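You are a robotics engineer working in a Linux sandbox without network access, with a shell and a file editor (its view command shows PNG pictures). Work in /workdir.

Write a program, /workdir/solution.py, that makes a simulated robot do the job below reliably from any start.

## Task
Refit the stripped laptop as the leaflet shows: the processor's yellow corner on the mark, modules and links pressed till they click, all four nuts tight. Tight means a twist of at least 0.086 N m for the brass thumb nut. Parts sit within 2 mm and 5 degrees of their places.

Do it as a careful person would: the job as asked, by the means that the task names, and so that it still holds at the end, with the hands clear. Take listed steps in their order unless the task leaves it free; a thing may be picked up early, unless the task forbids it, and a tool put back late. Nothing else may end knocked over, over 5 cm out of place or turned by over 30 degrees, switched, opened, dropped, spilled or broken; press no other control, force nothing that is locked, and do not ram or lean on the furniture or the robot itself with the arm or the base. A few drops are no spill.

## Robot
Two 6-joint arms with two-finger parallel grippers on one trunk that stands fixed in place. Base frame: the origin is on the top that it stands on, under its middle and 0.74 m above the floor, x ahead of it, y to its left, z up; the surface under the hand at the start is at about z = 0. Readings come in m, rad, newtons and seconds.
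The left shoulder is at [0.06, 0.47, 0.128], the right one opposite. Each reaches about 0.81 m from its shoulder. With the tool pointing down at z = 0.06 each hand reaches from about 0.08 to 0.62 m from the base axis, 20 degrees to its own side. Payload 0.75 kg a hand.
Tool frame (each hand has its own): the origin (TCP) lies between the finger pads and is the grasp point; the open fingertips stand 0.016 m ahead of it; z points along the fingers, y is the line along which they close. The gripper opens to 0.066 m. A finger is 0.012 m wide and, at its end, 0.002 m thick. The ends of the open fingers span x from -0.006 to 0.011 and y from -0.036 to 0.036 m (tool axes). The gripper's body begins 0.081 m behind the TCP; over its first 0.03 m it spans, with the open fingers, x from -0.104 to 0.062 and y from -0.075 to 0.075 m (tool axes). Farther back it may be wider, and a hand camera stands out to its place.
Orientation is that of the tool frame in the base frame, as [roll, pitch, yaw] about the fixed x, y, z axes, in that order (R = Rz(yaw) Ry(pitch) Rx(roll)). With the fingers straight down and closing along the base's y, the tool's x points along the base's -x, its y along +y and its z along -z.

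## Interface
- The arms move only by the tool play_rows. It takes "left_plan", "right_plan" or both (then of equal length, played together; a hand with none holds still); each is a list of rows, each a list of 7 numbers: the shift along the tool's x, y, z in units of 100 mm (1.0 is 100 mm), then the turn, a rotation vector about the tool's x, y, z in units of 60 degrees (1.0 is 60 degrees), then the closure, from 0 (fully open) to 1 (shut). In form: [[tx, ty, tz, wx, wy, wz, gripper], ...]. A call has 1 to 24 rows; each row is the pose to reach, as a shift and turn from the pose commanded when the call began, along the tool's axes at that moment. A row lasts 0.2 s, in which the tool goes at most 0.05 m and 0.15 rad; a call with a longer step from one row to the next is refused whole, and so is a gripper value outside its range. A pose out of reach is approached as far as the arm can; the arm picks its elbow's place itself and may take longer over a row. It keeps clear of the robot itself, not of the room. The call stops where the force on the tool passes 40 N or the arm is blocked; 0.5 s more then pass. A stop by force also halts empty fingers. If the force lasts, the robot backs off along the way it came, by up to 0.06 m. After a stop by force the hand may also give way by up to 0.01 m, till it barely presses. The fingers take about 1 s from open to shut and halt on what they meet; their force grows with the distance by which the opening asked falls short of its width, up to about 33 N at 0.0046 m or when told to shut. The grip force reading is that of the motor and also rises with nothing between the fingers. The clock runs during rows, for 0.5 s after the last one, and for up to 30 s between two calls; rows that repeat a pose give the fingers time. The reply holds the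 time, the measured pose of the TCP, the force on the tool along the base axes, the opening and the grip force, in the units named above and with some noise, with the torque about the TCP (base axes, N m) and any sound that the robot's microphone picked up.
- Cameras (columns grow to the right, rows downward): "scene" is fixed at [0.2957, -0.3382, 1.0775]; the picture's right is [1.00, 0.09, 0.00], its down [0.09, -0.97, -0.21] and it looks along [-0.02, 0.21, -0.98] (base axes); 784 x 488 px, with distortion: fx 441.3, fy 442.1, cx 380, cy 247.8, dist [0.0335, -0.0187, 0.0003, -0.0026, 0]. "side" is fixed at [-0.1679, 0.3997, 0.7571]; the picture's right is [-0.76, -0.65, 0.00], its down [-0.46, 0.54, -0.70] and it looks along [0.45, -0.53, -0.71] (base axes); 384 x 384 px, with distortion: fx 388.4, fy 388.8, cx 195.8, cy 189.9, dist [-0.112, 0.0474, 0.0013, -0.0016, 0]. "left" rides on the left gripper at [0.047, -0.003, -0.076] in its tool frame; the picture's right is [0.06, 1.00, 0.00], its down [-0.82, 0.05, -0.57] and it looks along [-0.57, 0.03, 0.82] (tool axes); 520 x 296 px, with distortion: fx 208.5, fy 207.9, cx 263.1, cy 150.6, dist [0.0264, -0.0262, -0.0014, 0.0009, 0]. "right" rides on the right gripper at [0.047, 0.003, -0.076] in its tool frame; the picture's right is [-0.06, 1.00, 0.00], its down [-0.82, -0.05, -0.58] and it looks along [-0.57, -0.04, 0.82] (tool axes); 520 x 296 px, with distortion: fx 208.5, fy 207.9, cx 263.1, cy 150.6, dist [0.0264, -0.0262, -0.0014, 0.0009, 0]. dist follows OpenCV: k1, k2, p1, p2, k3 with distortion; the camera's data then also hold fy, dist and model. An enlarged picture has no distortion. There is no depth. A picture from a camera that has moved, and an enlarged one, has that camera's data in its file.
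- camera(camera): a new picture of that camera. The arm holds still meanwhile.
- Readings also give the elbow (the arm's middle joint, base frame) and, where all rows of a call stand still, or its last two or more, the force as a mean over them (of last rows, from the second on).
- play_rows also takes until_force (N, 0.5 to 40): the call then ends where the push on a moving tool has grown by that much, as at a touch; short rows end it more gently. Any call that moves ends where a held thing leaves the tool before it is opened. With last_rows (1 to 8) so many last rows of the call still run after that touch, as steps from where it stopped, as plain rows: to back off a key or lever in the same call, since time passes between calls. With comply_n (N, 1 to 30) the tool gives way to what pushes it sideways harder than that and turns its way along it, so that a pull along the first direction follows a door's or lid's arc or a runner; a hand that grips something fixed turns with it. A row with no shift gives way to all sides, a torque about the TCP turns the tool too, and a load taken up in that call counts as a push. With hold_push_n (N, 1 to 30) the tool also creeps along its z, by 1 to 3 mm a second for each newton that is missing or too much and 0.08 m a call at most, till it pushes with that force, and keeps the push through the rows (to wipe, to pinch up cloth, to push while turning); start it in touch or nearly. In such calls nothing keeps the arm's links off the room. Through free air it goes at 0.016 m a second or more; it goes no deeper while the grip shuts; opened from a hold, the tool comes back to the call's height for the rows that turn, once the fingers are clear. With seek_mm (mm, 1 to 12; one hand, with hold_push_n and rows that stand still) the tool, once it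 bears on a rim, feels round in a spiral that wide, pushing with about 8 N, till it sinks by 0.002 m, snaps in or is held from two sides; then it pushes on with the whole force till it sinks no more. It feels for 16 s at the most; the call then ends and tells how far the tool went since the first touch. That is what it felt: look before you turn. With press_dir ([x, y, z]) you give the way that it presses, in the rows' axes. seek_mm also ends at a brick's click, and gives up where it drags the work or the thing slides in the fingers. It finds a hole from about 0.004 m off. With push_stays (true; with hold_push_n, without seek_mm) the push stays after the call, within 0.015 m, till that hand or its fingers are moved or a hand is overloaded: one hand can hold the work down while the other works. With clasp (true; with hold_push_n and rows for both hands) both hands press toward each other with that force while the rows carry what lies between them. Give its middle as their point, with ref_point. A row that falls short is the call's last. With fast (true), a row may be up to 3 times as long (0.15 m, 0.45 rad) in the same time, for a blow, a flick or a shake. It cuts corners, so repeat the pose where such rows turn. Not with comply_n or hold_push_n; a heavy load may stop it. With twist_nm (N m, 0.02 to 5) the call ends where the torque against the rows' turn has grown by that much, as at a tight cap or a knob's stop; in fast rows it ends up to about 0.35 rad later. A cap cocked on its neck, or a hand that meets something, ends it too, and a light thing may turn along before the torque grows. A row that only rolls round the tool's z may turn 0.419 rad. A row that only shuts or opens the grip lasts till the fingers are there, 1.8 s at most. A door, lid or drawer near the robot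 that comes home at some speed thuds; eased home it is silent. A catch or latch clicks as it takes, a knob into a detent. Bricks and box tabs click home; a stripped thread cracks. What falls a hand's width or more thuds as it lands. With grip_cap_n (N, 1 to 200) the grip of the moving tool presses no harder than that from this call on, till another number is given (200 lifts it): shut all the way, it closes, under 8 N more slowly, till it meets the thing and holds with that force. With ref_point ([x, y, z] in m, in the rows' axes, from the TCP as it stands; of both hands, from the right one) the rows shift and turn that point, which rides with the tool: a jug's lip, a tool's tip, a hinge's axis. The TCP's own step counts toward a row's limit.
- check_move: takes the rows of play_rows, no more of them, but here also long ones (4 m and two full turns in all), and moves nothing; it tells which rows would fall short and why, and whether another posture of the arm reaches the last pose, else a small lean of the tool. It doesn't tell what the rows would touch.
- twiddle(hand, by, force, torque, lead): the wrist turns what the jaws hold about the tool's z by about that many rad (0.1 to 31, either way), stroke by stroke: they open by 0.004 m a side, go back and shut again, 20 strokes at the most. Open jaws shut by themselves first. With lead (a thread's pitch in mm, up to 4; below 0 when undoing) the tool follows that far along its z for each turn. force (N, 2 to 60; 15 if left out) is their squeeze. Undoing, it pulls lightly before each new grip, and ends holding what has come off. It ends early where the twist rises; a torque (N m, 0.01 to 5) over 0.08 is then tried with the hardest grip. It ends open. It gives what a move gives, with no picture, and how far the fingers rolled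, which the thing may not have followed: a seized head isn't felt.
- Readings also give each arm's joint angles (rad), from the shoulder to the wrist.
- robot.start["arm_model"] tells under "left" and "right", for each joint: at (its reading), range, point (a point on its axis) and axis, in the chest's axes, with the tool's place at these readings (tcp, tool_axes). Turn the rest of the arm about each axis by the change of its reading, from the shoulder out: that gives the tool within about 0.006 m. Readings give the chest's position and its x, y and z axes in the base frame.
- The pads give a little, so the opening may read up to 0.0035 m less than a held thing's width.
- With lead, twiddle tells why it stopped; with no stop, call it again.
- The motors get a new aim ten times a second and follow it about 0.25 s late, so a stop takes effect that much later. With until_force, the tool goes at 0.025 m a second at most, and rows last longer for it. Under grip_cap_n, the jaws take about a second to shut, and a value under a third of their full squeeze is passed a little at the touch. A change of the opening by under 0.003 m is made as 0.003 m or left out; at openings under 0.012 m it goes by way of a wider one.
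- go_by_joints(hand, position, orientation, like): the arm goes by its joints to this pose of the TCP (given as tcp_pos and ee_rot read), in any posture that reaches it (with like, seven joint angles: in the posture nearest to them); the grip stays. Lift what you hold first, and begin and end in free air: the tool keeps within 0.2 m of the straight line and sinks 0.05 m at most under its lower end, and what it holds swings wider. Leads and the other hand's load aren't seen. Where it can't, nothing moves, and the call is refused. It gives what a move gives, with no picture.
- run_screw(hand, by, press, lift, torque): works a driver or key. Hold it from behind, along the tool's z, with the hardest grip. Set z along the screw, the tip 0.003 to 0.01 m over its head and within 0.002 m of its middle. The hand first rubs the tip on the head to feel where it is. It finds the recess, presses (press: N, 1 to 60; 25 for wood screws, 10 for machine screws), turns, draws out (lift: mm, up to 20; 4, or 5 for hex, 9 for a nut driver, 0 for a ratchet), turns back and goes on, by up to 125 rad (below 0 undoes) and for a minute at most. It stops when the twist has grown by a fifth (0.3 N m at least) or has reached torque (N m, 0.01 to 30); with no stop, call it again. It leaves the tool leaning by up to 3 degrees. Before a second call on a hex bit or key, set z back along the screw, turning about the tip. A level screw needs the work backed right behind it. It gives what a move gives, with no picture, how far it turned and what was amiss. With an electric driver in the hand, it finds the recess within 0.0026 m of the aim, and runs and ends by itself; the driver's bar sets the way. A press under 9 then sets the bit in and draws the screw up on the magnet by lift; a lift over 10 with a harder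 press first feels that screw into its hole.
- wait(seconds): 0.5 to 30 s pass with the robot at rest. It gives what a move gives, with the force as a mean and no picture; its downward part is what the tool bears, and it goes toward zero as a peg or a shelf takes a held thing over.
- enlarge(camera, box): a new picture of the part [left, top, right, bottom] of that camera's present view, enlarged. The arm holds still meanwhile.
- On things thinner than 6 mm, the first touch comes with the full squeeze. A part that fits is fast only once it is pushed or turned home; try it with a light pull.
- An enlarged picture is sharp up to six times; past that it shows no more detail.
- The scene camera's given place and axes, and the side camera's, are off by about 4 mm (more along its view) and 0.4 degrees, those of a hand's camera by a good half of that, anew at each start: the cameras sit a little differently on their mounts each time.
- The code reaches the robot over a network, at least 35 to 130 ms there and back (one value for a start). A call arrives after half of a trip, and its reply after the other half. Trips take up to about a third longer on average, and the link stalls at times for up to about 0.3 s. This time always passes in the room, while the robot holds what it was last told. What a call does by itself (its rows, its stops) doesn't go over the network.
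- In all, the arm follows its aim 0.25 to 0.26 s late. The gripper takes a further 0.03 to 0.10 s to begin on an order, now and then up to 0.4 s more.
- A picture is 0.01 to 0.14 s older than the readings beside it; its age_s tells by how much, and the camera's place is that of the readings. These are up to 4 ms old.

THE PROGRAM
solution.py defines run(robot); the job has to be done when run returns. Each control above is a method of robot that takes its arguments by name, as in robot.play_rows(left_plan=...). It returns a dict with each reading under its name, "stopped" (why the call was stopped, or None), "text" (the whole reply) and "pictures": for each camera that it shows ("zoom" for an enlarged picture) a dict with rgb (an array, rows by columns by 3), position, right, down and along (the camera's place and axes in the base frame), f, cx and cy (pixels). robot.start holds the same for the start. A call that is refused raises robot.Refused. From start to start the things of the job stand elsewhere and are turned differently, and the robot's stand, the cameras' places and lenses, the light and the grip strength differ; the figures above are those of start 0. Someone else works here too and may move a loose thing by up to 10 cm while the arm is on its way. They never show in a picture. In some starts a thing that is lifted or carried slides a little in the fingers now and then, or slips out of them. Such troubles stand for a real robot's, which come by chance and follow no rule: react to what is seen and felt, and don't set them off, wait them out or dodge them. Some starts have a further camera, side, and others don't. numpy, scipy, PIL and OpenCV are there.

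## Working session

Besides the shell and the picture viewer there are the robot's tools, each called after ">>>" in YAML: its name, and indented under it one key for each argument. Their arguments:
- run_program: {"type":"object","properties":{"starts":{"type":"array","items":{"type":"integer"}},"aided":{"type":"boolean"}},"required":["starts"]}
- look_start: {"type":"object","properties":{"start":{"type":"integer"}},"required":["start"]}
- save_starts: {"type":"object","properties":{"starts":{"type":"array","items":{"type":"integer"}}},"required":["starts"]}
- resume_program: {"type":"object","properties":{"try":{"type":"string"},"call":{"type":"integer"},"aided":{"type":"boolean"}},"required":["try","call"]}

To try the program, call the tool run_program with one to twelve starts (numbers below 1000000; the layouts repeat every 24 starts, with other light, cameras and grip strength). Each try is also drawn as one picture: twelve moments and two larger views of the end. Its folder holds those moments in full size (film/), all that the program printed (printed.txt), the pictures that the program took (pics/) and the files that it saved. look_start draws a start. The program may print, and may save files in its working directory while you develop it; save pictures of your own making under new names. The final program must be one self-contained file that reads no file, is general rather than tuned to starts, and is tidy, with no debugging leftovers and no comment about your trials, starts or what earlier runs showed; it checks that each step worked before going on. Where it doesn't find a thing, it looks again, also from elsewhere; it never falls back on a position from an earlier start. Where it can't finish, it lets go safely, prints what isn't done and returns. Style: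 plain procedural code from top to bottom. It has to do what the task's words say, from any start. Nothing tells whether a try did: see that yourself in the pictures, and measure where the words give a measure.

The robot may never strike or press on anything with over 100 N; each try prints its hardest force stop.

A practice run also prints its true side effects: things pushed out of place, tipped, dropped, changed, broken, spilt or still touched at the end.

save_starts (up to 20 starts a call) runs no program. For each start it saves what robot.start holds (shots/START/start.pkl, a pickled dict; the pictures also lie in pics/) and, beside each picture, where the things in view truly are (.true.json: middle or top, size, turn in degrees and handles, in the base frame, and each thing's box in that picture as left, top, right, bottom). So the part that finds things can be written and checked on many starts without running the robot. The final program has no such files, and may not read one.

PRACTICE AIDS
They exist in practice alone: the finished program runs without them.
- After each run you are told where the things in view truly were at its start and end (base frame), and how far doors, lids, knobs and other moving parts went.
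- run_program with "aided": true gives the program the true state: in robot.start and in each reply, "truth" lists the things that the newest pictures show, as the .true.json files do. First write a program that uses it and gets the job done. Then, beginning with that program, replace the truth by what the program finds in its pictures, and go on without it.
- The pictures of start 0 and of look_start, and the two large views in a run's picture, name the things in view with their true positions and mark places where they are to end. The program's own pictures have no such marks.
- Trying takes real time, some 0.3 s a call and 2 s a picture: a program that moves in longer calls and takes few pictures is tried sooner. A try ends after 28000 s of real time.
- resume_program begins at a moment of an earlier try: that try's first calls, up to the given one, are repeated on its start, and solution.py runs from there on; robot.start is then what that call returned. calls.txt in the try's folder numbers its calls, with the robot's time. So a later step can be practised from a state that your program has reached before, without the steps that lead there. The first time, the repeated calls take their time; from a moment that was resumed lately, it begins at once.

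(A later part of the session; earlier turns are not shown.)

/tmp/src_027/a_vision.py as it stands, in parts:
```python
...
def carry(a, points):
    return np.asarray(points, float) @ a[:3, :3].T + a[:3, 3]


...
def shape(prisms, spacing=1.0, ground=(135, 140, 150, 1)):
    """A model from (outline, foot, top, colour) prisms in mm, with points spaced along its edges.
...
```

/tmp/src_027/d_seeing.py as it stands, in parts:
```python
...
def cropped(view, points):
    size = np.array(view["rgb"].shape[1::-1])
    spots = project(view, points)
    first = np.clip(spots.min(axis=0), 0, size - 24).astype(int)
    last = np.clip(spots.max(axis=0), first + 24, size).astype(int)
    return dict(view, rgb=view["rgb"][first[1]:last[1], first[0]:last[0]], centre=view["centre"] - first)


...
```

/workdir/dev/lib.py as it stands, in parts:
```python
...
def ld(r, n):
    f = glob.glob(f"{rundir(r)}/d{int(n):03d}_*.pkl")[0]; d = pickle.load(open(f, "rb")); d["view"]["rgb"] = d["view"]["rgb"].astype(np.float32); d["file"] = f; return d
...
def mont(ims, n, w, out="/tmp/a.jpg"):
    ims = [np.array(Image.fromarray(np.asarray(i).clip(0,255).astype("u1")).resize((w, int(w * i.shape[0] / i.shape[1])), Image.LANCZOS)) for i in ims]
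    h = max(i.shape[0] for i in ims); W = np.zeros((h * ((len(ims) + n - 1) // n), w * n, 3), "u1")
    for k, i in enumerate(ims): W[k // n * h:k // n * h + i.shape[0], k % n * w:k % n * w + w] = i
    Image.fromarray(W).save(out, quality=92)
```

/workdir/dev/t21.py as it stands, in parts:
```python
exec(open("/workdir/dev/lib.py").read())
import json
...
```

```bash
cd /workdir && sed -n '/===== nut 3/,$p' runs/027_start26/log.txt | grep -v -E "opening|travel|learn|park|match other|check_move" | cut -c1-200 | head -50;  sed -n '/===== nut 1/,/thread_on/p' runs/027_start26/log.txt | grep -v -E "opening|travel|learn|park|match other|check_move" | cut -c1-200 | head -50
```

```text
1493   1998  ===== nut 3
1506   2005   survey 7s d203_survey
1519   2022   survey 6s d206_survey
1532   2038   survey 6s d209_survey
1532   2038       topplednut [-252.1 -128.4 9.9 h86.9 t0.0]
1534   2038   plan nut [-252.1 -128.4 9.9 h86.9 t0.0] left lean 0 cost 4.2 final False open 31 hold [ 2.4  0.  21. ] goal [-65.0 -70.0 31.1 h-90.0 t0.0] 0s
1538   2052    recognise nut [-252.7 -129.9 7.0 h86.2 t0.0] s0.10 d [-1.6  0.6 -2.9][-0.  -0.  -0.7] d210_rnut
1538   2052    recognise topplednut [-252.9 -127.1 1.0 h87.9 t0.0] s0.49 d [ 1.2  0.9 -8.9][-0.  -0.   1.1] d211_rtopplednut
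1538   2052   spot -> True
1539   2052   plan nut [-252.9 -127.2 1.1 h89.1 t0.0] left lean 0 cost 4.0 final False open 31 hold [ 2.4  0.  21. ] goal [-65.0 -70.0 31.1 h-90.0 t0.0] 0s
1541   2055    match topplednut [-252.9 -125.9 0.6 h87.9 t0.0] s0.28 d [ 1.3  0.  -0.5][-0.  -0.  -1.1] d212_topplednut
1550   2063     steer True 8 off [0.7 0.6 0.3] rot [-0.  -0.1 -0.2] F [ 0.9 -0.7  2.2]
1551   2064     lower 1 off [0.8 0.5 1.9] rot [ 0.1 -0.1 -0.2] F [-1.2  2.3 15.6]
1551   2064    grip -> False
1552   2066   take -> False
1554   2066   plan nut [-252.9 -125.9 0.6 h87.9 t0.0] left lean -10 cost 4.5 final False open 31 hold [ 1.6  0.  23.9] goal [-35.0 -70.0 31.1 h-90.0 t0.0] 0s
1557   2070    recognise nut [-253.5 -127.2 -0.1 h85.3 t0.0] s0.12 d [-1.3  0.5 -0.7][ 0.   0.  -2.6] d213_rnut
1557   2070    recognise topplednut [-253.2 -125.9 1.0 h90.1 t0.0] s0.43 d [-0.   0.3  0.4][0.  0.  2.2] d214_rtopplednut
1557   2070   spot -> True
1558   2070   plan nut [-253.2 -125.9 1.0 h90.1 t0.0] left lean 0 cost 4.0 final False open 31 hold [ 2.4  0.  21. ] goal [-65.0 -70.0 31.1 h-90.0 t0.0] 0s
1560   2072    match topplednut [-252.9 -126.4 0.7 h87.6 t0.1] s0.31 d [-0.5 -0.3 -0.3][ 0.1 -0.1 -2.5] d215_topplednut
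1570   2082     steer True 9 off [-0.2  0.4  0.4] rot [0.  0.  0.1] F [-0.8  0.1  1.3]
1571   2082     lower 1 off [-0.3  0.1  1.9] rot [0.  0.  0.1] F [-1.5  2.1 13.5]
1571   2082    grip -> False
1572   2084   take -> False
1573   2084   plan nut [-252.9 -126.4 0.7 h87.6 t0.1] left lean 0 cost 4.0 final False open 31 hold [ 2.4  0.  21. ] goal [-65.0 -70.0 31.1 h-90.0 t0.0] 0s
1576   2088    recognise nut [-252.8 -129.1 5.3 h87.0 t0.0] s0.12 d [-2.7 -0.2  4.6][-0.1  0.1 -0.6] d216_rnut
1576   2088    recognise topplednut [-252.9 -126.6 0.4 h87.6 t0.0] s0.49 d [-0.2  0.  -0.3][-0.1  0.1 -0. ] d217_rtopplednut
1576   2088   spot -> True
1577   2088   plan nut [-252.9 -126.5 0.3 h87.4 t0.0] left lean 0 cost 4.0 final False open 31 hold [ 2.4  0.  21. ] goal [-65.0 -70.0 31.1 h-90.0 t0.0] 0s
1579   2091    match topplednut [-253.1 -126.4 0.5 h87.8 t0.1] s0.29 d [0.2 0.2 0.2][ 0.  -0.1  0.4] d218_topplednut
1587   2098     steer True 7 off [ 0.4  0.7 -0. ] rot [-0.3  0.  -0.1] F [ 1.2 -0.2  2. ]
1588   2099     lower 1 off [0.4 0.4 2. ] rot [ 0.1  0.1 -0.1] F [ 0.1  2.3 15.8]
1588   2099    grip -> False
1589   2101   take -> False
1602   2106   survey 6s d221_survey
1615   2121   survey 6s d224_survey
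1628   2136   survey 6s d227_survey
1628   2136       topplednut [-251.9 -128.4 10.4 h87.3 t0.0]
1630   2136   plan nut [-251.9 -128.4 10.4 h87.3 t0.0] left lean 0 cost 4.2 final False open 31 hold [ 2.4  0.  21. ] goal [-65.0 -70.0 31.1 h-90.0 t0.0] 0s
1634   2150    recognise nut [-252.7 -127.1 5.9 h84.3 t15.4] s0.09 d [ 1.2  0.8 -4.5][ -0.8 -15.4  -2.9] d228_rnut
1634   2150    recognise topplednut [-253.0 -126.8 1.0 h87.5 t0.0] s0.48 d [ 1.5  1.2 -9.4][-0.   0.   0.2] d229_rtopplednut
1634   2150   spot -> True
1635   2150   plan nut [-253.0 -126.9 1.1 h87.5 t0.0] left lean 0 cost 4.0 final False open 31 hold [ 2.4  0.  21. ] goal [-65.0 -70.0 31.1 h-90.0 t0.0] 0s
1637   2153    match topplednut [-253.1 -126.0 1.0 h87.9 t0.0] s0.27 d [ 0.8  0.1 -0. ][ 0.  -0.1  0.3] d230_topplednut
1645   2162     steer True 7 off [-1.   0.4 -0.1] rot [-0.3  0.3 -0. ] F [-0.7  0.5  1.3]
1646   2162     lower 1 off [-0.2 -0.4  1.6] rot [-0.2  0.2 -0. ] F [-0.9  2.5 10.8]
1646   2162    grip -> False
1647   2164   take -> False
1649   2164   plan nut [-253.1 -126.0 1.0 h87.9 t0.0] left lean 0 cost 4.3 final False open 31 hold [ 2.4  0.  23. ] goal [-65.0 -70.0 31.1 h-90.0 t0.0] 0s
 630    839  ===== nut 1
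 632    839   plan nut [-249.7 -128.3 9.8 h87.0 t0.0] left lean 0 cost 4.2 final False open 31 hold [ 2.4  0.  21. ] goal [-65.0 -70.0 18.1 h-90.0 t0.0] 0s
 639    853    recognise nut [-252.2 -129.2 7.2 h84.7 t0.0] s0.13 d [-1.1  2.5 -2.5][-0.  -0.  -2.3] d104_rnut
 639    853    recognise topplednut [-252.4 -126.1 0.3 h87.5 t0.0] s0.51 d [ 2.   2.9 -9.5][-0.  -0.   0.5] d105_rtopplednut
 639    853   spot -> True
 641    853   plan nut [-252.4 -126.1 0.3 h87.5 t0.0] left lean -10 cost 4.6 final False open 31 hold [ 1.6  0.  24.1] goal [-35.0 -70.0 18.1 h-90.0 t0.0] 0s
 643    856    match topplednut [-252.5 -124.5 0.6 h87.6 t0.2] s0.22 d [1.6 0.1 0.3][-0.  -0.2  0.1] d106_topplednut
 643    856   take -> False
 645    856   plan nut [-252.4 -126.1 0.3 h87.5 t0.0] left lean -10 cost 4.6 final False open 31 hold [ 1.6  0.  24.1] goal [-35.0 -70.0 18.1 h-90.0 t0.0] 0s
 648    859    recognise nut [-252.1 -127.0 4.1 h88.2 t16.5] s0.11 d [-0.8 -0.4  3.8][ -0.5 -16.5   0.6] d107_rnut
 648    859    recognise topplednut [-252.3 -125.3 0.8 h88.7 t0.0] s0.40 d [ 0.8 -0.1  0.5][ 0.  -0.   1.2] d108_rtopplednut
 648    859   spot -> True
 650    859   plan nut [-252.3 -125.3 0.8 h88.6 t0.0] left lean -10 cost 4.5 final False open 31 hold [ 1.6  0.  23.7] goal [-35.0 -70.0 18.1 h-90.0 t0.0] 0s
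 652    862    match topplednut [-252.4 -124.6 0.9 h88.2 t0.1] s0.21 d [0.7 0.1 0.1][-0.1 -0.  -0.4] d109_topplednut
 652    862   take -> False
 654    862   plan nut [-252.3 -125.3 0.8 h88.6 t0.0] left lean -10 cost 4.5 final False open 31 hold [ 1.6  0.  23.7] goal [-35.0 -70.0 18.1 h-90.0 t0.0] 0s
 657    865    recognise nut [-252.3 -128.4 3.0 h88.9 t3.0] s0.12 d [-3.1 -0.1  2.2][-1.3  2.6  0.3] d110_rnut
 657    865    recognise topplednut [-252.6 -125.1 0.4 h87.4 t0.0] s0.43 d [ 0.2  0.3 -0.5][ 0.  -0.  -1.2] d111_rtopplednut
 657    865   spot -> True
 659    865   plan nut [-252.6 -125.1 0.4 h87.2 t0.0] left lean -10 cost 4.5 final False open 31 hold [ 1.6  0.  24.1] goal [-35.0 -70.0 18.1 h-90.0 t0.0] 0s
 661    868    match topplednut [-252.4 -124.8 0.4 h87.2 t0.1] s0.22 d [ 0.3 -0.2 -0. ][ 0.1 -0.  -0. ] d112_topplednut
 661    868   take -> False
 662    868   plan nut [-130.3 -233.9 12.8 h95.3 t3.3] left lean 35 cost 3.6 final False open 31 hold [ 7.5  2.  17.7] goal [65.0 -70.0 17.0 h140.0 t0.0] 7s
 666    880    recognise nut [-131.1 -233.8 3.0 h94.9 t0.0] s0.68 d [ 0.2  0.3 -9.8][-3.2 -0.7 -0.3] d113_rnut
 666    880    recognise topplednut [-130.7 -235.1 -2.4 h-174.2 t0.0] s0.11 d [ -1.1  -0.4 -15.2][-3.   2.  90.6] d114_rtopplednut
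 666    880   spot -> True
 667    880   plan nut [-131.1 -233.8 3.0 h91.3 t0.0] left lean 35 cost 3.5 final False open 31 hold [ 7.5  2.  17.7] goal [65.0 -70.0 17.0 h140.0 t0.0] 7s
 669    889    match nut [-131.2 -234.0 2.2 h91.7 t0.1] s0.44 d [-0.2  0.1 -0.8][ 0.1 -0.   0.3] d115_nut
 678    898     steer True 8 off [-0.1 -0.7  0.5] rot [ 0.1  0.1 -0.1] F [ 0.2 -0.1  1.7]
 680    899     lower 2 off [-0.3  0.2 -0.8] rot [0.  0.1 0. ] F [ 0.7 -1.9  2.4]
 681    901    grip -> True
 682    903   take -> True
 686    906    match nut [64.5 -68.4 32.9 h140.1 t0.6] s0.54 d [ 0.1  0.  -0.2][-0.   0.7  0. ] d117_nut
 702    921    steer True 16 off [-0.6  0.5 -0.3] rot [-0.   0.1 -0.2] F [-1.1  2.   1. ]
 704    923    lower 2 off [-0.8  0.2  1.5] rot [-0.4  0.1 -0.2] F [-0.8  3.5  5.4]
 704    923   put -> True
 709    927   plan nut [64.8 -70.8 18.5 h140.0 t0.0] right lean 0 cost 0.4 final True open 31 hold [ 2.4  0.  19. ] goal [-33.0 46.0 36.6 h-80.0 t0.0] 1s
 715    939    recognise nut [64.6 -70.6 16.7 h144.7 t0.0] s0.69 d [ 0.3 -0.  -1.8][-0.   0.   4.7] d118_rnut
 715    939    recognise topplednut [65.9 -71.7 15.3 h141.3 t0.0] s0.24 d [-1.4 -0.  -3.2][-0.  -0.   1.3] d119_rtopplednut
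 715    939   spot -> True
 716    939   plan nut [64.6 -70.6 16.7 h144.7 t0.0] right lean 0 cost 0.3 final True open 31 hold [ 2.4  0.  19. ] goal [-33.0 46.0 36.6 h-80.0 t0.0] 1s
 718    942    match nut [65.0 -70.5 17.0 h144.5 t0.2] s0.60 d [-0.2 -0.4  0.3][ 0.   0.2 -0.2] d120_nut
 726    950     steer True 7 off [ 0.3 -0.8 -0.1] rot [-0.  -0.1  0.2] F [1.2 1.2 2.6]
 727    951     lower 1 off [ 0.3 -0.3 -0. ] rot [-0.  -0.1  0.2] F [0.5 0.7 1.7]
 728    953    grip -> True
 729    954   take -> True
 733    961     match nut [-31.3 47.0 53.1 h-57.2 t0.3] s0.57 d [ 1.1 -0.  -0.2][ 0.1 -0.2  0.1] d122_nut
 738    966     steer True 5 off [ 0.3  0.1 -2.5] rot [ 0.2 -0.   0.2] F [0.3 0.9 1.3]
 740    968     lower 2 off [ 0.3 -0.5 -1. ] rot [ 0.  -0.   0.2] F [1.9 1.6 7.1]
 740    968    put -> True
```

```bash
cd /workdir && cat src/a_vision.py
```

```text
from contextlib import suppress

import cv2
import numpy as np
from scipy import fft
from scipy.spatial.transform import Rotation

MM = 0.001
DEG = np.pi / 180


# ------------------------------------------------------------------ poses

def pose(place=(0, 0, 0), turn=(0, 0, 0)):
    """A 4 x 4 pose from a place and a rotation vector or matrix."""
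    out = np.eye(4)
    turn = np.asarray(turn, float)
    out[:3, :3] = turn if turn.ndim == 2 else cv2.Rodrigues(turn)[0]
    out[:3, 3] = place
    return out


def inverse(a):
    return pose(-a[:3, :3].T @ a[:3, 3], a[:3, :3].T)


def carry(a, points):
    return np.asarray(points, float) @ a[:3, :3].T + a[:3, 3]


def turn_of(a):
    return Rotation.from_matrix(a[:3, :3]).as_rotvec()


def gap(a, b):
    """Shift and turn that lead from pose a to pose b, in a's axes."""
    between = inverse(a) @ b
    return np.r_[between[:3, 3], turn_of(between)]


def heading(a):
    return np.arctan2(a[1, 0] - a[0, 1], a[0, 0] + a[1, 1])


def tilt_of(a):
    return np.arccos(np.clip(a[2, 2], -1, 1))


def norm(v):
    return float(np.linalg.norm(v))


# ------------------------------------------------------------------ shapes

def box(u, v, wide, deep, corner=0.0):
    """Outline of a rectangle, with round corners if asked."""
    arc = np.linspace(0, np.pi / 2, 4) if corner else np.zeros(1)
    points = []
    for k, (a, b) in enumerate([(1, 1), (-1, 1), (-1, -1), (1, -1)]):
        middle = np.array([u + a * (wide / 2 - corner), v + b * (deep / 2 - corner)])
        points += [middle + corner * np.array([np.cos(t), np.sin(t)]) for t in arc + k * np.pi / 2]
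    return np.array(points)


def disc(u, v, radius, deep=None, start=0, end=360):
    """Outline of a circle or ellipse, or a stretch of it."""
    t = np.radians(np.arange(start, min(end + 1, start + 360), 7.5))
    return np.c_[u + radius * np.cos(t), v + (deep or radius) * np.sin(t)]


def shape(prisms, spacing=1.0, ground=(135, 140, 150, 1)):
    """A model from (outline, foot, top, colour) prisms in mm, with points spaced along its edges.

    A colour with a fourth number is that of a shiny face or an unknown ground, which may look like anything."""
    walls, samples, colours = [], [], []
    for k, (outline, foot, top, colour) in enumerate(sorted(prisms, key=lambda p: p[2])):
        ring = np.pad(np.r_[outline, outline[:1]], [(0, 0), (0, 3 - len(outline[0]))]).astype(float)
        run = np.r_[0, np.cumsum(np.linalg.norm(np.diff(ring, axis=0), axis=1))]
        count = max(6, round(run[-1] / spacing))
        along = (np.arange(count) + 0.5) * run[-1] / count
        side = np.searchsorted(run, along) - 1
        way = (ring[side + 1] - ring[side]) / (run[side + 1] - run[side])[:, None]
        spot = ring[side] + way * (along - run[side])[:, None]
        for level, face in [(top, 2 * k)] + [(foot, 2 * k + 1)] * int(top > foot):
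            samples.append(np.c_[(spot + [0, 0, level]) * MM, way, np.full((count, 2), [face, (top - foot) * MM])])
        cuts = np.unique(np.r_[run[:-1], np.arange(0, run[-1] - 1, 20.0)])
        fine = np.array([np.interp(cuts, run, axis) for axis in ring.T]).T
        onward = np.roll(fine, -1, axis=0)
        walls.append(np.stack([fine + [0, 0, top], onward + [0, 0, top], onward + [0, 0, foot], fine + [0, 0, foot]], 1))
        colours += [colour, [0.55 * c for c in colour]]
    colours.append(ground)
    samples, ends, walls = np.vstack(samples), np.cumsum([len(wall) for wall in walls]), np.vstack(walls) * MM
    return {"walls": walls, "runs": list(zip(np.r_[0, ends[:-1]], ends)), "low": walls.min(axis=(0, 1)),
            "high": walls.max(axis=(0, 1)), "points": samples[:, :3], "ways": samples[:, 3:6],
            "faces": samples[:, 6].astype(int), "drops": samples[:, 7:], "colours": np.array([c[:3] for c in colours], float),
            "shiny": np.array([len(c) > 3 for c in colours])}


# ------------------------------------------------------------------ pictures

def as_view(picture):
    """A picture without distortion, with its camera's pose."""
    axes = np.array([picture["right"], picture["down"], picture["along"]], float).T
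    return {"rgb": np.asarray(picture["rgb"], np.float32), "f": float(picture["f"]),
            "centre": np.array([picture["cx"], picture["cy"]], float) - 0.5,
            "pose": pose(picture["position"], Rotation.from_matrix(axes).as_matrix())}


def shrunk(view, times):
    if times <= 1:
        return view
    rgb = view["rgb"][:view["rgb"].shape[0] // times * times, :view["rgb"].shape[1] // times * times]
    rgb = cv2.resize(rgb, None, fx=1 / times, fy=1 / times, interpolation=cv2.INTER_AREA)
    return dict(view, rgb=rgb, f=view["f"] / times, centre=(view["centre"] + 0.5) / times - 0.5)


def pixels(view, seen):
    """Pixels of points given in the camera's frame."""
    return seen[..., :2] / np.maximum(seen[..., 2:], 0.004) * view["f"] + view["centre"]


def project(view, points):
    return pixels(view, carry(inverse(view["pose"]), points))


def sample(image, where, outside=0):
    where = np.asarray(where, np.float32)
    return cv2.remap(image, where[..., 0], where[..., 1], cv2.INTER_LINEAR, borderValue=outside)


def fill(canvas, outlines, value):
    cv2.fillPoly(canvas, (outlines * 16 + 0.5).astype(np.int32), value, shift=4)


def paint(view, model, place, canvas=None, value=None):
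    """Which face of the model each pixel shows (-1: none); with value, its silhouette in that value."""
    if canvas is None:
        canvas = np.full(view["rgb"].shape[:2], -1, np.int16)
    seen = carry(inverse(view["pose"]) @ place, model["walls"])
    walls = np.clip(pixels(view, seen), -8000, 8000)
    along, drop = walls[:, 1] - walls[:, 0], walls[:, 3] - walls[:, 0]
    facing = along[:, 0] * drop[:, 1] > along[:, 1] * drop[:, 0]
    shown = (seen[:, 0, 2] > 0.004) & (walls.max(axis=1) > -200).all(axis=1)
    for k, (first, last) in enumerate(model["runs"]):
        if shown[first:last].any():
            if facing[first:last].any():
                fill(canvas, walls[first:last][facing[first:last]], 2 * k + 1 if value is None else value)
            fill(canvas, walls[None, first:last, 0], 2 * k if value is None else value)
    return canvas


def hidden_pixels(view, covers):
    """Where the fingers, or the given (model, pose) pairs, are in the way."""
    hidden = np.zeros(view["rgb"].shape[:2], np.int16)
    for other, other_place in covers:
        paint(view, other, other_place, hidden, 1)
    for points in view.get("blind", ()):
        fill(hidden, cv2.convexHull(pixels(view, points).astype(np.float32))[None, :, 0], 1)
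    return cv2.dilate(hidden, np.ones((7, 7), np.uint8)) > 0


def visible_edges(view, model, place, covers):
    """The model's edge points that the view should show, with the faces on both sides of each."""
    faces = paint(view, model, place)
    faces[hidden_pixels(view, covers)] = -2
    seen_from = inverse(view["pose"]) @ place
    seen = carry(seen_from, model["points"])
    spot = pixels(view, seen)
    way = pixels(view, seen + 1e-4 * model["ways"] @ seen_from[:3, :3].T) - spot
    out = np.c_[-way[:, 1], way[:, 0]] / (np.linalg.norm(way, axis=1, keepdims=True) + 1e-12)
    keep = np.flatnonzero((seen[:, 2] > 0.02) & (spot > 4).all(axis=1)
                          & (spot < np.array(faces.shape[::-1]) - 5).all(axis=1))

    def face_at(offset):
        at = np.round(spot[keep] + offset * out[keep]).astype(int)
        return faces[at[:, 1], at[:, 0]]

    own = model["faces"][keep]
    top = own - own % 2
    wall = np.einsum("mi,mi->m", pixels(view, seen - model["drops"] * seen_from[:3, 2]) - spot, out)[keep]
    inner, outer, beyond = face_at(-1.7), face_at(1.7), face_at(3.0)
    good = np.where(own == top, (wall < 0.3) | (wall > 3), wall >= 0.3) & ((inner == own) | (inner == top))
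    good &= (outer != own) & (outer != top) & (outer != -2) & (beyond != -2)
    return keep[good], spot[keep[good]], out[keep[good]], inner[good], outer[good]


def edge_matches(view, model, place, covers, reach):
    """For each visible edge point: where across the edge the picture has steps, and how well each suits."""
    index, spot, out, inner, outer = visible_edges(view, model, place, covers)
    colours = np.log(model["colours"] + 12)
    step = colours[inner] - colours[outer]
    size = np.linalg.norm(step, axis=1)
    known = ~model["shiny"][inner] & ~model["shiny"][outer]
    use = np.flatnonzero(~known | (size > 0.3))
    use = use[np.linspace(0, len(use) - 1, min(len(use), 900)).astype(int)]
    if len(use) < 6:
        return None
    index, spot, out, inner, outer, step, size, known = [a[use] for a in (index, spot, out, inner, outer, step, size, known)]
    offsets = np.arange(-reach - 2, reach + 2.1, 0.5)
    line = spot[:, None] + offsets[None, :, None] * out[:, None]
    aside = np.c_[-out[:, 1], out[:, 0]][:, None]
    profile = sum(sample(view["rgb"], line + k * aside) for k in (-1, 0, 1)) / 3
    inside = ((line >= 0) & (line <= np.array(view["rgb"].shape[1::-1]) - 1)).all(axis=2)
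    slope = np.linalg.norm(profile[:, 1:-3] + profile[:, :-4] - profile[:, 3:-1] - profile[:, 4:], axis=2)
    before, here, after = slope[:, 1:-3], slope[:, 2:-2], slope[:, 3:-1]
    peak = (here > before) & (here >= after) & inside[:, :-8] & inside[:, 8:]
    shift = offsets[4:-4] + 0.25 * (after - before) / np.maximum(2 * here - before - after, 1e-6) * peak
    found = np.log(profile[:, :-8] + 12) - np.log(profile[:, 8:] + 12)
    strength = np.linalg.norm(found, axis=2)
    agree = np.einsum("mlc,mc->ml", found, step / (size[:, None] + 1e-9)) / (strength + 1e-9)
    wanted = np.where(known, np.clip(0.45 * size, 0.15, 1.0), 0.35)[:, None]
    suits = np.clip(strength / wanted - 0.25, 0, 1) * np.where(known[:, None], np.clip(agree, 0, 1) ** 3, 0.8) * peak
    weight = np.where(inner % 2 == 1, 0.3, np.where(outer == inner + 1, 0.5, 1.0))
    return {"view": view, "index": index, "points": model["points"][index], "spot": spot, "out": out,
            "shift": shift, "suits": suits, "weight": weight}


def edge_terms(match, place, spread):
    """Residuals in pixels, their weights and their derivatives by a shift and turn in the model's axes."""
    view = match["view"]
    seen_from = inverse(view["pose"]) @ place
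    seen = carry(seen_from, match["points"])
    moved = np.einsum("mi,mi->m", pixels(view, seen) - match["spot"], match["out"])
    off = match["shift"] - moved[:, None]
    score = match["suits"] / (1 + (off / spread) ** 2) ** 2
    best = (np.arange(len(off)), score.argmax(axis=1))
    pull = np.c_[match["out"], -np.einsum("mi,mi->m", match["out"], seen[:, :2]) / seen[:, 2]] * view["f"] / seen[:, 2:]
    pull = pull @ seen_from[:3, :3]
    return off[best], score[best] * match["weight"], np.c_[pull, np.cross(match["points"], pull)]


def fit(views, model, guess, doubt, search, covers=(), prior=None):
    """Fit the model's edges to the views.

    doubt: how far the pose may be from prior (else from guess), as shifts and turns in the model's axes,
    or as their covariance.
    search: how far (m) an edge may lie from where the guess puts it.
    Returns the pose, the share of the edges that were found, and the pose's information matrix."""
    place, prior = guess, guess if prior is None else prior
    stiffness = np.linalg.inv(doubt if np.ndim(doubt) == 2 else np.diag(np.square(doubt)))
    share, knowledge = 0.0, np.zeros((6, 6))
    for reach_m in [search / 2.2 ** k for k in range(4) if search / 2.2 ** k > 0.5 * MM] + [0.0, 0.0]:
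        matches = []
        for view in views:
            distance = max(0.08, min(view["pose"][2, 3] / 0.8, norm(view["pose"][:3, 3] - place[:3, 3])))
            reach = max(2.5, reach_m * view["f"] / distance)
            times = int(np.ceil(reach / 9))
            match = edge_matches(shrunk(view, times), model, place, covers, np.ceil(reach / times))
            if match:
                matches.append((match, reach / times))
        if not matches:
            return guess, 0.0, np.zeros((6, 6))
        for narrowing in (1.0, 0.7, 0.5, 0.35, 0.25, 0.25):
            knowledge, drive, hits, total = np.zeros((6, 6)), np.zeros(6), 0.0, 0.0
            for match, reach in matches:
                spread = max(0.8, reach * narrowing)
                off, weight, slope = edge_terms(match, place, spread)
                hits += (np.minimum(2 * weight, match["weight"])).sum()
                total += match["weight"].sum()
                weight = weight / spread ** 2 * min(1.0, 300 / len(off))
                knowledge += slope.T @ (slope * weight[:, None])
                drive += slope.T @ (off * weight)
            change = np.linalg.solve(knowledge + stiffness, drive + stiffness @ gap(place, prior))
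            place = place @ pose(change[:3], change[3:])
            share = hits / (total + 10)
    return place, share, knowledge


def plan_view(view, middle, reach, grain):
    """The view as seen on the level plane through middle, up to reach (x, y) from it, at grain metres a pixel."""
    half = np.ceil(np.asarray(reach) / grain).astype(int)
    eye = view["pose"][:3, 3]
    plan = {"pose": pose(eye, np.diag([1.0, -1.0, -1.0])), "f": (eye[2] - middle[2]) / grain,
            "centre": half + (eye[:2] - middle[:2]) * [1, -1] / grain}
    columns, rows = np.meshgrid(np.arange(-half[0], half[0] + 1), np.arange(-half[1], half[1] + 1))
    plan["ground"] = middle + np.stack([columns, -rows, 0 * rows], axis=-1) * grain
    source = shrunk(view, int(grain * view["f"] / norm(eye - middle)))
    where = project(source, plan["ground"])
    plan["rgb"] = sample(source["rgb"], where)
    plan["shown"] = ((where > 0) & (where < np.array(source["rgb"].shape[1::-1]) - 1)).all(axis=2)
    return plan


def tints(rgb):
    """Two hue channels and a weak brightness channel."""
    red, green, blue = np.moveaxis(np.log(np.asarray(rgb, np.float32) + 15), -1, 0)
    return np.stack([red - green, blue - green, (red + green + blue) * 0.17], axis=-1)


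def ridges(rgb):
    """The direction of edges as a doubled angle, with a strength that saturates."""
    logs = np.log(rgb + 15)
    across, down = cv2.Sobel(logs, -1, 1, 0, scale=1 / 4), cv2.Sobel(logs, -1, 0, 1, scale=1 / 4)
    doubled = np.stack([(across ** 2 - down ** 2).sum(axis=2), 2 * (across * down).sum(axis=2)], axis=-1)
    return doubled / (np.linalg.norm(doubled, axis=2, keepdims=True) + 0.12)


def likely_places(view, model, rest, reach, turns, count, fineness):
    """Poses near rest, turned about the vertical, at which the view looks like the model; the likeliest first."""
    size = model["high"] - model["low"]
    grain = max(norm(size[:2]) / fineness, 0.7 * MM)
    corners = carry(pose(turn=rest[:3, :3]), [model["low"], model["high"]])
    middle = rest[:3, 3] + [0, 0, corners[:, 2].max()]
    half = int(0.5 * (norm(size) + 2 * norm((model["high"] + model["low"])[:2] / 2)) / grain) + 2
    plan = plan_view(view, middle, np.asarray(reach) * np.ones(2) + half * grain, grain)
    if not plan["shown"].any():
        return []
    shown = cv2.erode(plan["shown"].astype(np.uint8), np.ones((3, 3), np.uint8))[..., None]
    tint, padded = tints(plan["rgb"]), [fft.next_fast_len(length, True) for length in shown.shape[:2]]
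    spectrum = fft.rfft2(np.dstack([ridges(plan["rgb"]) * shown, tint, (tint ** 2).sum(axis=2)]), padded, (0, 1))
    offset = plan["centre"] - np.array(shown.shape[1::-1]) // 2 + half
    stamp = {"pose": plan["pose"], "f": plan["f"] * 2, "centre": offset * 2 + 0.5, "rgb": np.zeros((4 * half + 2,) * 2)}
    palette = model["colours"].astype(np.float32)
    best, best_turn = -9.0, 0.0
    for turn in turns:
        faces = paint(stamp, model, pose(rest[:3, 3], Rotation.from_rotvec([0, 0, turn]).as_matrix() @ rest[:3, :3]))
        rgb = cv2.resize(palette[faces], None, fx=0.5, fy=0.5, interpolation=cv2.INTER_AREA)
        body = cv2.resize((faces >= 0).astype(np.float32), None, fx=0.5, fy=0.5, interpolation=cv2.INTER_AREA) ** 4
        body = (body / body.sum())[..., None]
        outline, wanted = ridges(rgb), tints(rgb)
        template = np.dstack([outline / np.linalg.norm(outline, axis=2).sum(), -2 * wanted * body, body])
        product = np.add.reduceat(spectrum * fft.rfft2(template, padded, (0, 1)).conj(), [0, 2], axis=2)
        sums = fft.irfft2(product, padded, (0, 1))[:len(shown) - 2 * half, :shown.shape[1] - 2 * half]
        score = sums[..., 0] - 0.8 * np.sqrt(np.maximum(sums[..., 1] + (wanted ** 2 * body).sum(), 0) + 0.03)
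        best, best_turn = np.maximum(score, best), np.where(score > best, turn, best_turn)
    best[shown[half:-half, half:-half, 0] == 0] = -9.0
    places = []
    while len(places) < count and best.max() > -0.3:
        row, column = np.unravel_index(best.argmax(), best.shape)
        turn = Rotation.from_rotvec([0, 0, best_turn[row, column]]).as_matrix()
        at = np.r_[plan["ground"][row + half, column + half, :2], rest[2, 3]]
        places.append((pose(at, turn @ rest[:3, :3]), float(best.max())))
        cv2.circle(best, (int(column), int(row)), max(2, int(0.7 * size[:2].min() / grain)), -9.0, -1)
    return places
```

```bash
cd /workdir && cat > dev/t65.py <<'EOF'
exec(open("/workdir/dev/lib.py").read())
ims=[]
for a in sys.argv[3:]:
    r,n=a.rsplit(":",1); d=ld(r,n); v=d["view"]
    c=carry(d["T"],[[x,y,z] for x in(-.016,.016) for y in (-.016,.016) for z in (0,.016)])
    im=cropped(v,c)["rgb"].clip(0,255).astype("u1").copy(); im=np.array(Image.fromarray(im).resize((300,int(300*im.shape[0]/im.shape[1])),Image.LANCZOS)); cv2.putText(im,a,(2,12),0,.45,(255,255,0)); ims.append(im)
mont(ims,int(sys.argv[1]),int(sys.argv[2]))
EOF
python dev/t65.py 5 300 27:26:105 27:26:106 27:26:211 27:26:212 27:26:215 27:46:86 27:46:87 27:46:89 27:46:92 27:46:129 27:46:130 27:46:132 27:46:133 27:46:93 27:46:100
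```

```text
(no output)
```

View /tmp/a.jpg

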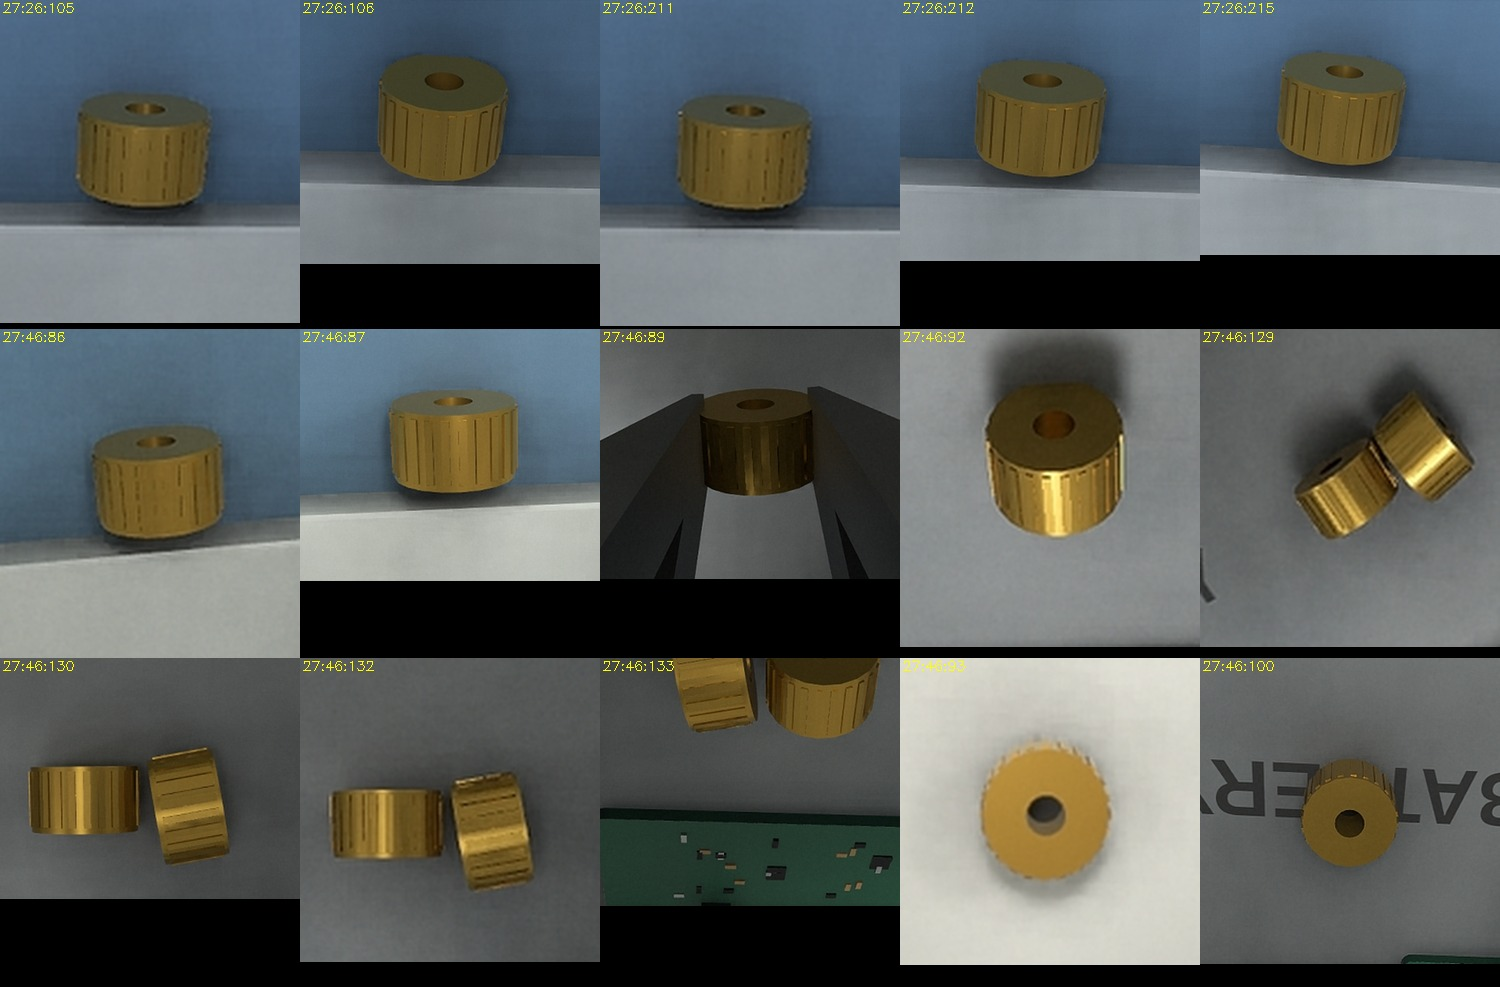

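```bash
cd /workdir && for d in runs/027_start*; do echo $d $(grep -E "=====|left the tool" $d/log.txt | awk '/=====/{n=$4" "$5} /left the tool/{printf "[%s t%s row%s] ", n,$2,$8}'); done; sed -n '/===== nut 3/,$p' runs/027_start35/log.txt | grep -v -E "opening|travel|learn|park|match other|check_move" | cut -c1-160 | head -24; sed -n '/===== nut 2/,/thread_on/p' runs/027_start35/log.txt | grep -v -E "opening|travel|learn|park|match other|check_move|steer|lower" | cut -c1-180 | head -60
```

```text
runs/027_start26
runs/027_start28 [drive 0 t1237 row6] [drive 0 t1265 row6] [drive 0 t1265 row(right]
runs/027_start31 [processor 0 t482 row8] [processor 0 t482 row(right]
runs/027_start32 [memory module t1500 row8] [memory module t1500 row(left] [memory module t1759 row1] [memory module t1759 row(right] [memory module t2279 row1] [memory module t2620 row6]
runs/027_start33
runs/027_start34
runs/027_start35 [memory module t1394 row4] [memory module t1394 row(left] [nut 2 t1687 row1]
runs/027_start36
runs/027_start37
runs/027_start39 [heat sink t505 row5]
runs/027_start45
runs/027_start46 [battery 0 t1724 row6] [battery 0 t2160 row1]
1623   2054  ===== nut 3
1636   2060   survey 6s d219_survey
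1636   2060       topplednut [22.9 -34.7 6.8 h88.0 t0.0]
1638   2060   plan nut [22.9 -34.7 6.8 h88.0 t0.0] right lean -28 cost 10.3 final False open 31 hold [-1.8  0.  24.6] goal [-4.6 -74.6 34.9 h45.0 t60.0] 0s
1642   2075    recognise nut [22.9 -39.4 9.6 h89.5 t24.8] s-0.03 d [-4.6 -0.2  2.8][ 0.1 24.8  1.5] d220_rnut
1642   2075    recognise topplednut [21.0 -23.6 -4.4 h89.9 t0.0] s0.11 d [ 11.1   2.2 -11.2][-0.   0.   1.9] d221_rtopplednut
1642   2075   spot -> False
1655   2082   survey 6s d224_survey
1668   2097   survey 7s d227_survey
1681   2112   survey 6s d230_survey
1681   2112       topplednut [22.8 -34.7 6.5 h87.9 t0.0]
1683   2112   plan nut [22.8 -34.7 6.5 h87.9 t0.0] right lean -28 cost 10.5 final False open 31 hold [-1.8  0.  24.6] goal [-4.6 -74.6 34.9 h45.0 t60.0] 0s
1687   2126    recognise nut [21.7 -39.3 9.2 h90.5 t24.6] s-0.05 d [-4.7  1.   2.7][-1.5 24.6  2.6] d231_rnut
1687   2126    recognise topplednut [17.7 -26.4 -1.2 h89.8 t0.1] s0.06 d [ 8.1  5.4 -7.8][-0.   0.1  1.9] d232_rtopplednut
1687   2126   spot -> False
1700   2133   survey 6s d235_survey
1713   2147   survey 6s d238_survey
1726   2161   survey 6s d241_survey
1726   2161       topplednut [22.8 -34.8 6.9 h87.8 t0.0]
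1728   2161   plan nut [22.8 -34.8 6.9 h87.8 t0.0] right lean -28 cost 10.2 final False open 31 hold [-1.8  0.  24.6] goal [-4.6 -74.6 34.9 h45.0 t60.0] 0s
1732   2176    recognise nut [22.8 -36.5 5.6 h88.6 t23.0] s-0.04 d [-1.7 -0.  -1.3][ 0.  23.   0.8] d242_rnut
1732   2176    recognise topplednut [17.8 -24.0 -4.6 h89.8 t0.1] s0.07 d [ 10.6   5.4 -11.5][-0.   0.1  2. ] d243_rtopplednut
1732   2176   spot -> False
1745   2182   survey 7s d246_survey
1330   1600  ===== nut 2
1331   1600   plan nut [166.5 -231.6 10.4 h92.3 t0.0] right lean 20 cost 3.1 final False open 31 hold [ 3.7 -1.  19. ] goal [65.0 -70.0 30.0 h40.0 t0.0] 4s
1337   1615    recognise nut [167.8 -230.7 3.0 h94.8 t0.0] s0.79 d [ 0.8 -1.3 -7.4][-0.  -0.   2.6] d193_rnut
1337   1615    recognise topplednut [168.0 -233.3 0.0 h92.5 t0.0] s0.15 d [ -1.8  -1.4 -10.4][-0.  -0.   0.3] d194_rtopplednut
1337   1615   spot -> True
1338   1615   plan nut [167.8 -230.7 3.0 h94.8 t0.0] right lean 20 cost 2.8 final False open 31 hold [ 3.4 -1.9 19. ] goal [65.0 -70.0 30.0 h60.0 t0.0] 5s
1340   1622    match nut [167.7 -230.7 0.9 h95.0 t0.3] s0.59 d [ 0.   0.1 -2.1][-0.1 -0.2  0.2] d195_nut
1351   1632    grip -> True
1352   1634   take -> True
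1356   1636    match nut [65.1 -68.8 46.6 h59.9 t0.6] s0.55 d [-0.5  0.2 -0.1][-0.2 -0.5 -0. ] d197_nut
1364   1644   put -> True
1368   1648   plan nut [64.5 -68.5 30.8 h59.9 t0.0] right lean 0 cost 0.1 final True open 31 hold [ 2.1 -1.2 19. ] goal [101.0 -70.0 36.6 h60.0 t0.0] 1s
1372   1653    recognise nut [65.5 -67.1 30.8 h63.9 t0.0] s0.73 d [ 1.7 -0.2  0. ][ 0. -0.  4.] d198_rnut
1372   1653    recognise topplednut [61.2 -67.8 39.0 h155.4 t0.0] s0.31 d [-1.1  3.2  8.2][-0.  -0.  95.5] d199_rtopplednut
1372   1653   spot -> True
1373   1653   plan nut [65.5 -67.1 30.8 h63.9 t0.0] right lean 0 cost 0.0 final True open 31 hold [ 2.1 -1.2 19. ] goal [101.0 -70.0 36.6 h60.0 t0.0] 1s
1375   1656    match nut [65.6 -67.3 30.3 h64.0 t0.0] s0.61 d [-0.1 -0.2 -0.5][0.  0.  0.1] d200_nut
1385   1666    grip -> True
1386   1668   take -> True
1391   1678     match nut [103.6 -70.1 53.5 h-18.1 t0.6] s0.59 d [-0.8  0.4 -0.3][-0.3 -0.  -0. ] d202_nut
1401   1687       REPLY play_rows stopped in row 1 (right hand): the held thing left the tool; the commanded pose is now the measured one {'stopped in row 1 (right hand)': 'the hel
1401   1687    put -> False
1401   1687   thread_on -> False
```

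```bash
cd /workdir && grep -E "=====|plan nut|spot ->|take ->|survey|  nut|topplednut \[" runs/027_start33/log.txt | grep -v -E "recognise|match" | cut -c1-150 | awk '{k=$3} k=="survey"&&p=="survey"{next} {p=k; print}' | head -120
```

```text
  15      8  survey 40s d003_survey
  15      8      nut [211.8 -2.2 11.9 h90.9 t0.0]
  15      8      nut [-250.1 -108.1 9.6 h91.6 t0.0]
  15      8      nut [106.1 -241.6 12.7 h92.7 t0.1]
  15      8      topplednut [-191.3 -126.7 6.4 h85.6 t0.0]
  57    106  ===== blue speaker 0
  65    119   spot -> True
  79    134   take -> True
 100    158  ===== red speaker 0
 109    172   spot -> True
 123    187   take -> True
 153    217  ===== fan 0
 161    232   spot -> True
 175    246   take -> True
 196    263  ===== fan 1
 203    274   spot -> True
 217    288   take -> True
 238    307  ===== port board 0
 243    314   spot -> True
 257    328   take -> True
 277    345  ===== processor 0
 283    352   spot -> True
 297    366   take -> True
 321    388  ===== heat sink 0
 326    394   spot -> True
 340    408   take -> True
 361    426  ===== nut 0
 362    426   plan nut [211.8 -2.2 11.9 h90.9 t0.0] right lean 0 cost 0.1 final True open 31 hold [ 1.2 -2.1 19. ] goal [33.0 46.0 36.6 h80.0 t0.0] 1s
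 366    432   spot -> True
 367    432   plan nut [211.4 -1.3 8.3 h90.5 t0.0] right lean 0 cost 0.0 final True open 31 hold [ 1.2 -2.1 19. ] goal [33.0 46.0 36.6 h80.0 t0.0] 1s
 380    447   take -> True
 562    761  ===== nut 1
 564    761   plan nut [-191.3 -126.7 6.4 h85.6 t0.0] left lean 0 cost 4.2 final False open 31 hold [ 2.4  0.  21. ] goal [-65.0 -70.0 18.1 h-90.0 t0.
 570    772   spot -> True
 571    772   plan nut [-193.7 -124.5 0.5 h86.7 t0.0] left lean 10 cost 4.7 final False open 26 hold [ 3.1  0.  21.2] goal [-65.0 -70.0 18.1 h-90.0 t0
 587    789   take -> True
 603    807   plan nut [-65.0 -70.0 17.0 h90.0 t0.0] left lean -28 cost 0.7 final False open 31 hold [ 1.8 -0.  22.6] goal [4.6 -74.6 21.9 h-45.0 t60.
 607    812   spot -> False
 610    812   plan nut [-250.1 -108.1 9.6 h91.6 t0.0] left lean 0 cost 0.5 final True open 31 hold [-2.3 -0.6 19. ] goal [-33.0 46.0 36.6 h60.0 t0.0] 
 614    818   spot -> True
 615    818   plan nut [-250.5 -107.9 9.4 h93.8 t0.0] left lean 0 cost 0.3 final True open 31 hold [-2.3 -0.6 19. ] goal [-33.0 46.0 36.6 h60.0 t0.0] 
 628    834   take -> True
 795   1120  ===== radio card 0
 803   1131   spot -> True
 818   1146   take -> True
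 880   1209  ===== drive 0
 887   1216   spot -> True
 903   1230   take -> True
 954   1284  ===== drive 1
 963   1295   spot -> True
 980   1310   take -> True
1021   1356  ===== memory module 0
1027   1363   spot -> True
1042   1378   take -> True
1077   1414   spot -> True
1093   1429   take -> True
1116   1449   spot -> True
1132   1465   take -> True
1185   1513  ===== memory module 1
1194   1524   spot -> True
1211   1540   take -> True
1251   1585  ===== battery 0
1258   1595   spot -> True
1273   1610   take -> True
1393   1721   spot -> True
1408   1737   take -> True
1505   1819   spot -> True
1519   1835   take -> True
1630   1928   spot -> True
1646   1945   take -> True
1755   2036   spot -> True
1772   2053   take -> True
1877   2140   spot -> True
1891   2156   take -> True
2009   2254   spot -> True
2023   2269   take -> True
2126   2355   spot -> True
2140   2371   take -> True
2240   2454   spot -> True
2254   2470   take -> True
2361   2561   spot -> True
2381   2582   take -> True
2475   2663   spot -> True
2495   2684   take -> True
2622   2791   spot -> True
2637   2806   take -> True
2739   2893   spot -> True
2753   2910   take -> True
2853   2992  ===== nut 2
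2854   2992   plan nut [106.1 -241.6 12.7 h92.7 t0.1] right lean 35 cost 3.4 final False open 31 hold [ 7.8  0.  17.7] goal [0.0 -70.0 40.0 h40.0 t0.0
2858   3007   spot -> True
2859   3007   plan nut [107.8 -240.4 0.9 h98.8 t0.0] right lean 35 cost 3.2 final False open 31 hold [ 7.8  0.  17.7] goal [65.0 -70.0 40.0 h40.0 t0.0
2873   3029   take -> True
2899   3052   plan nut [64.6 -69.8 30.3 h40.0 t0.0] right lean 0 cost 4.7 final True open 31 hold [ 2.4  0.  21.5] goal [101.0 -70.0 36.6 h20.0 t0.0] 
2903   3065   spot -> True
2905   3065   plan nut [64.4 -69.7 30.7 h89.6 t0.0] right lean 0 cost 4.2 final True open 31 hold [ 1.2 -2.1 21.5] goal [101.0 -70.0 36.6 h80.0 t0.0] 
2918   3087   take -> True
3074   3375  ===== nut 3
3088   3383   survey 7s d469_survey
```

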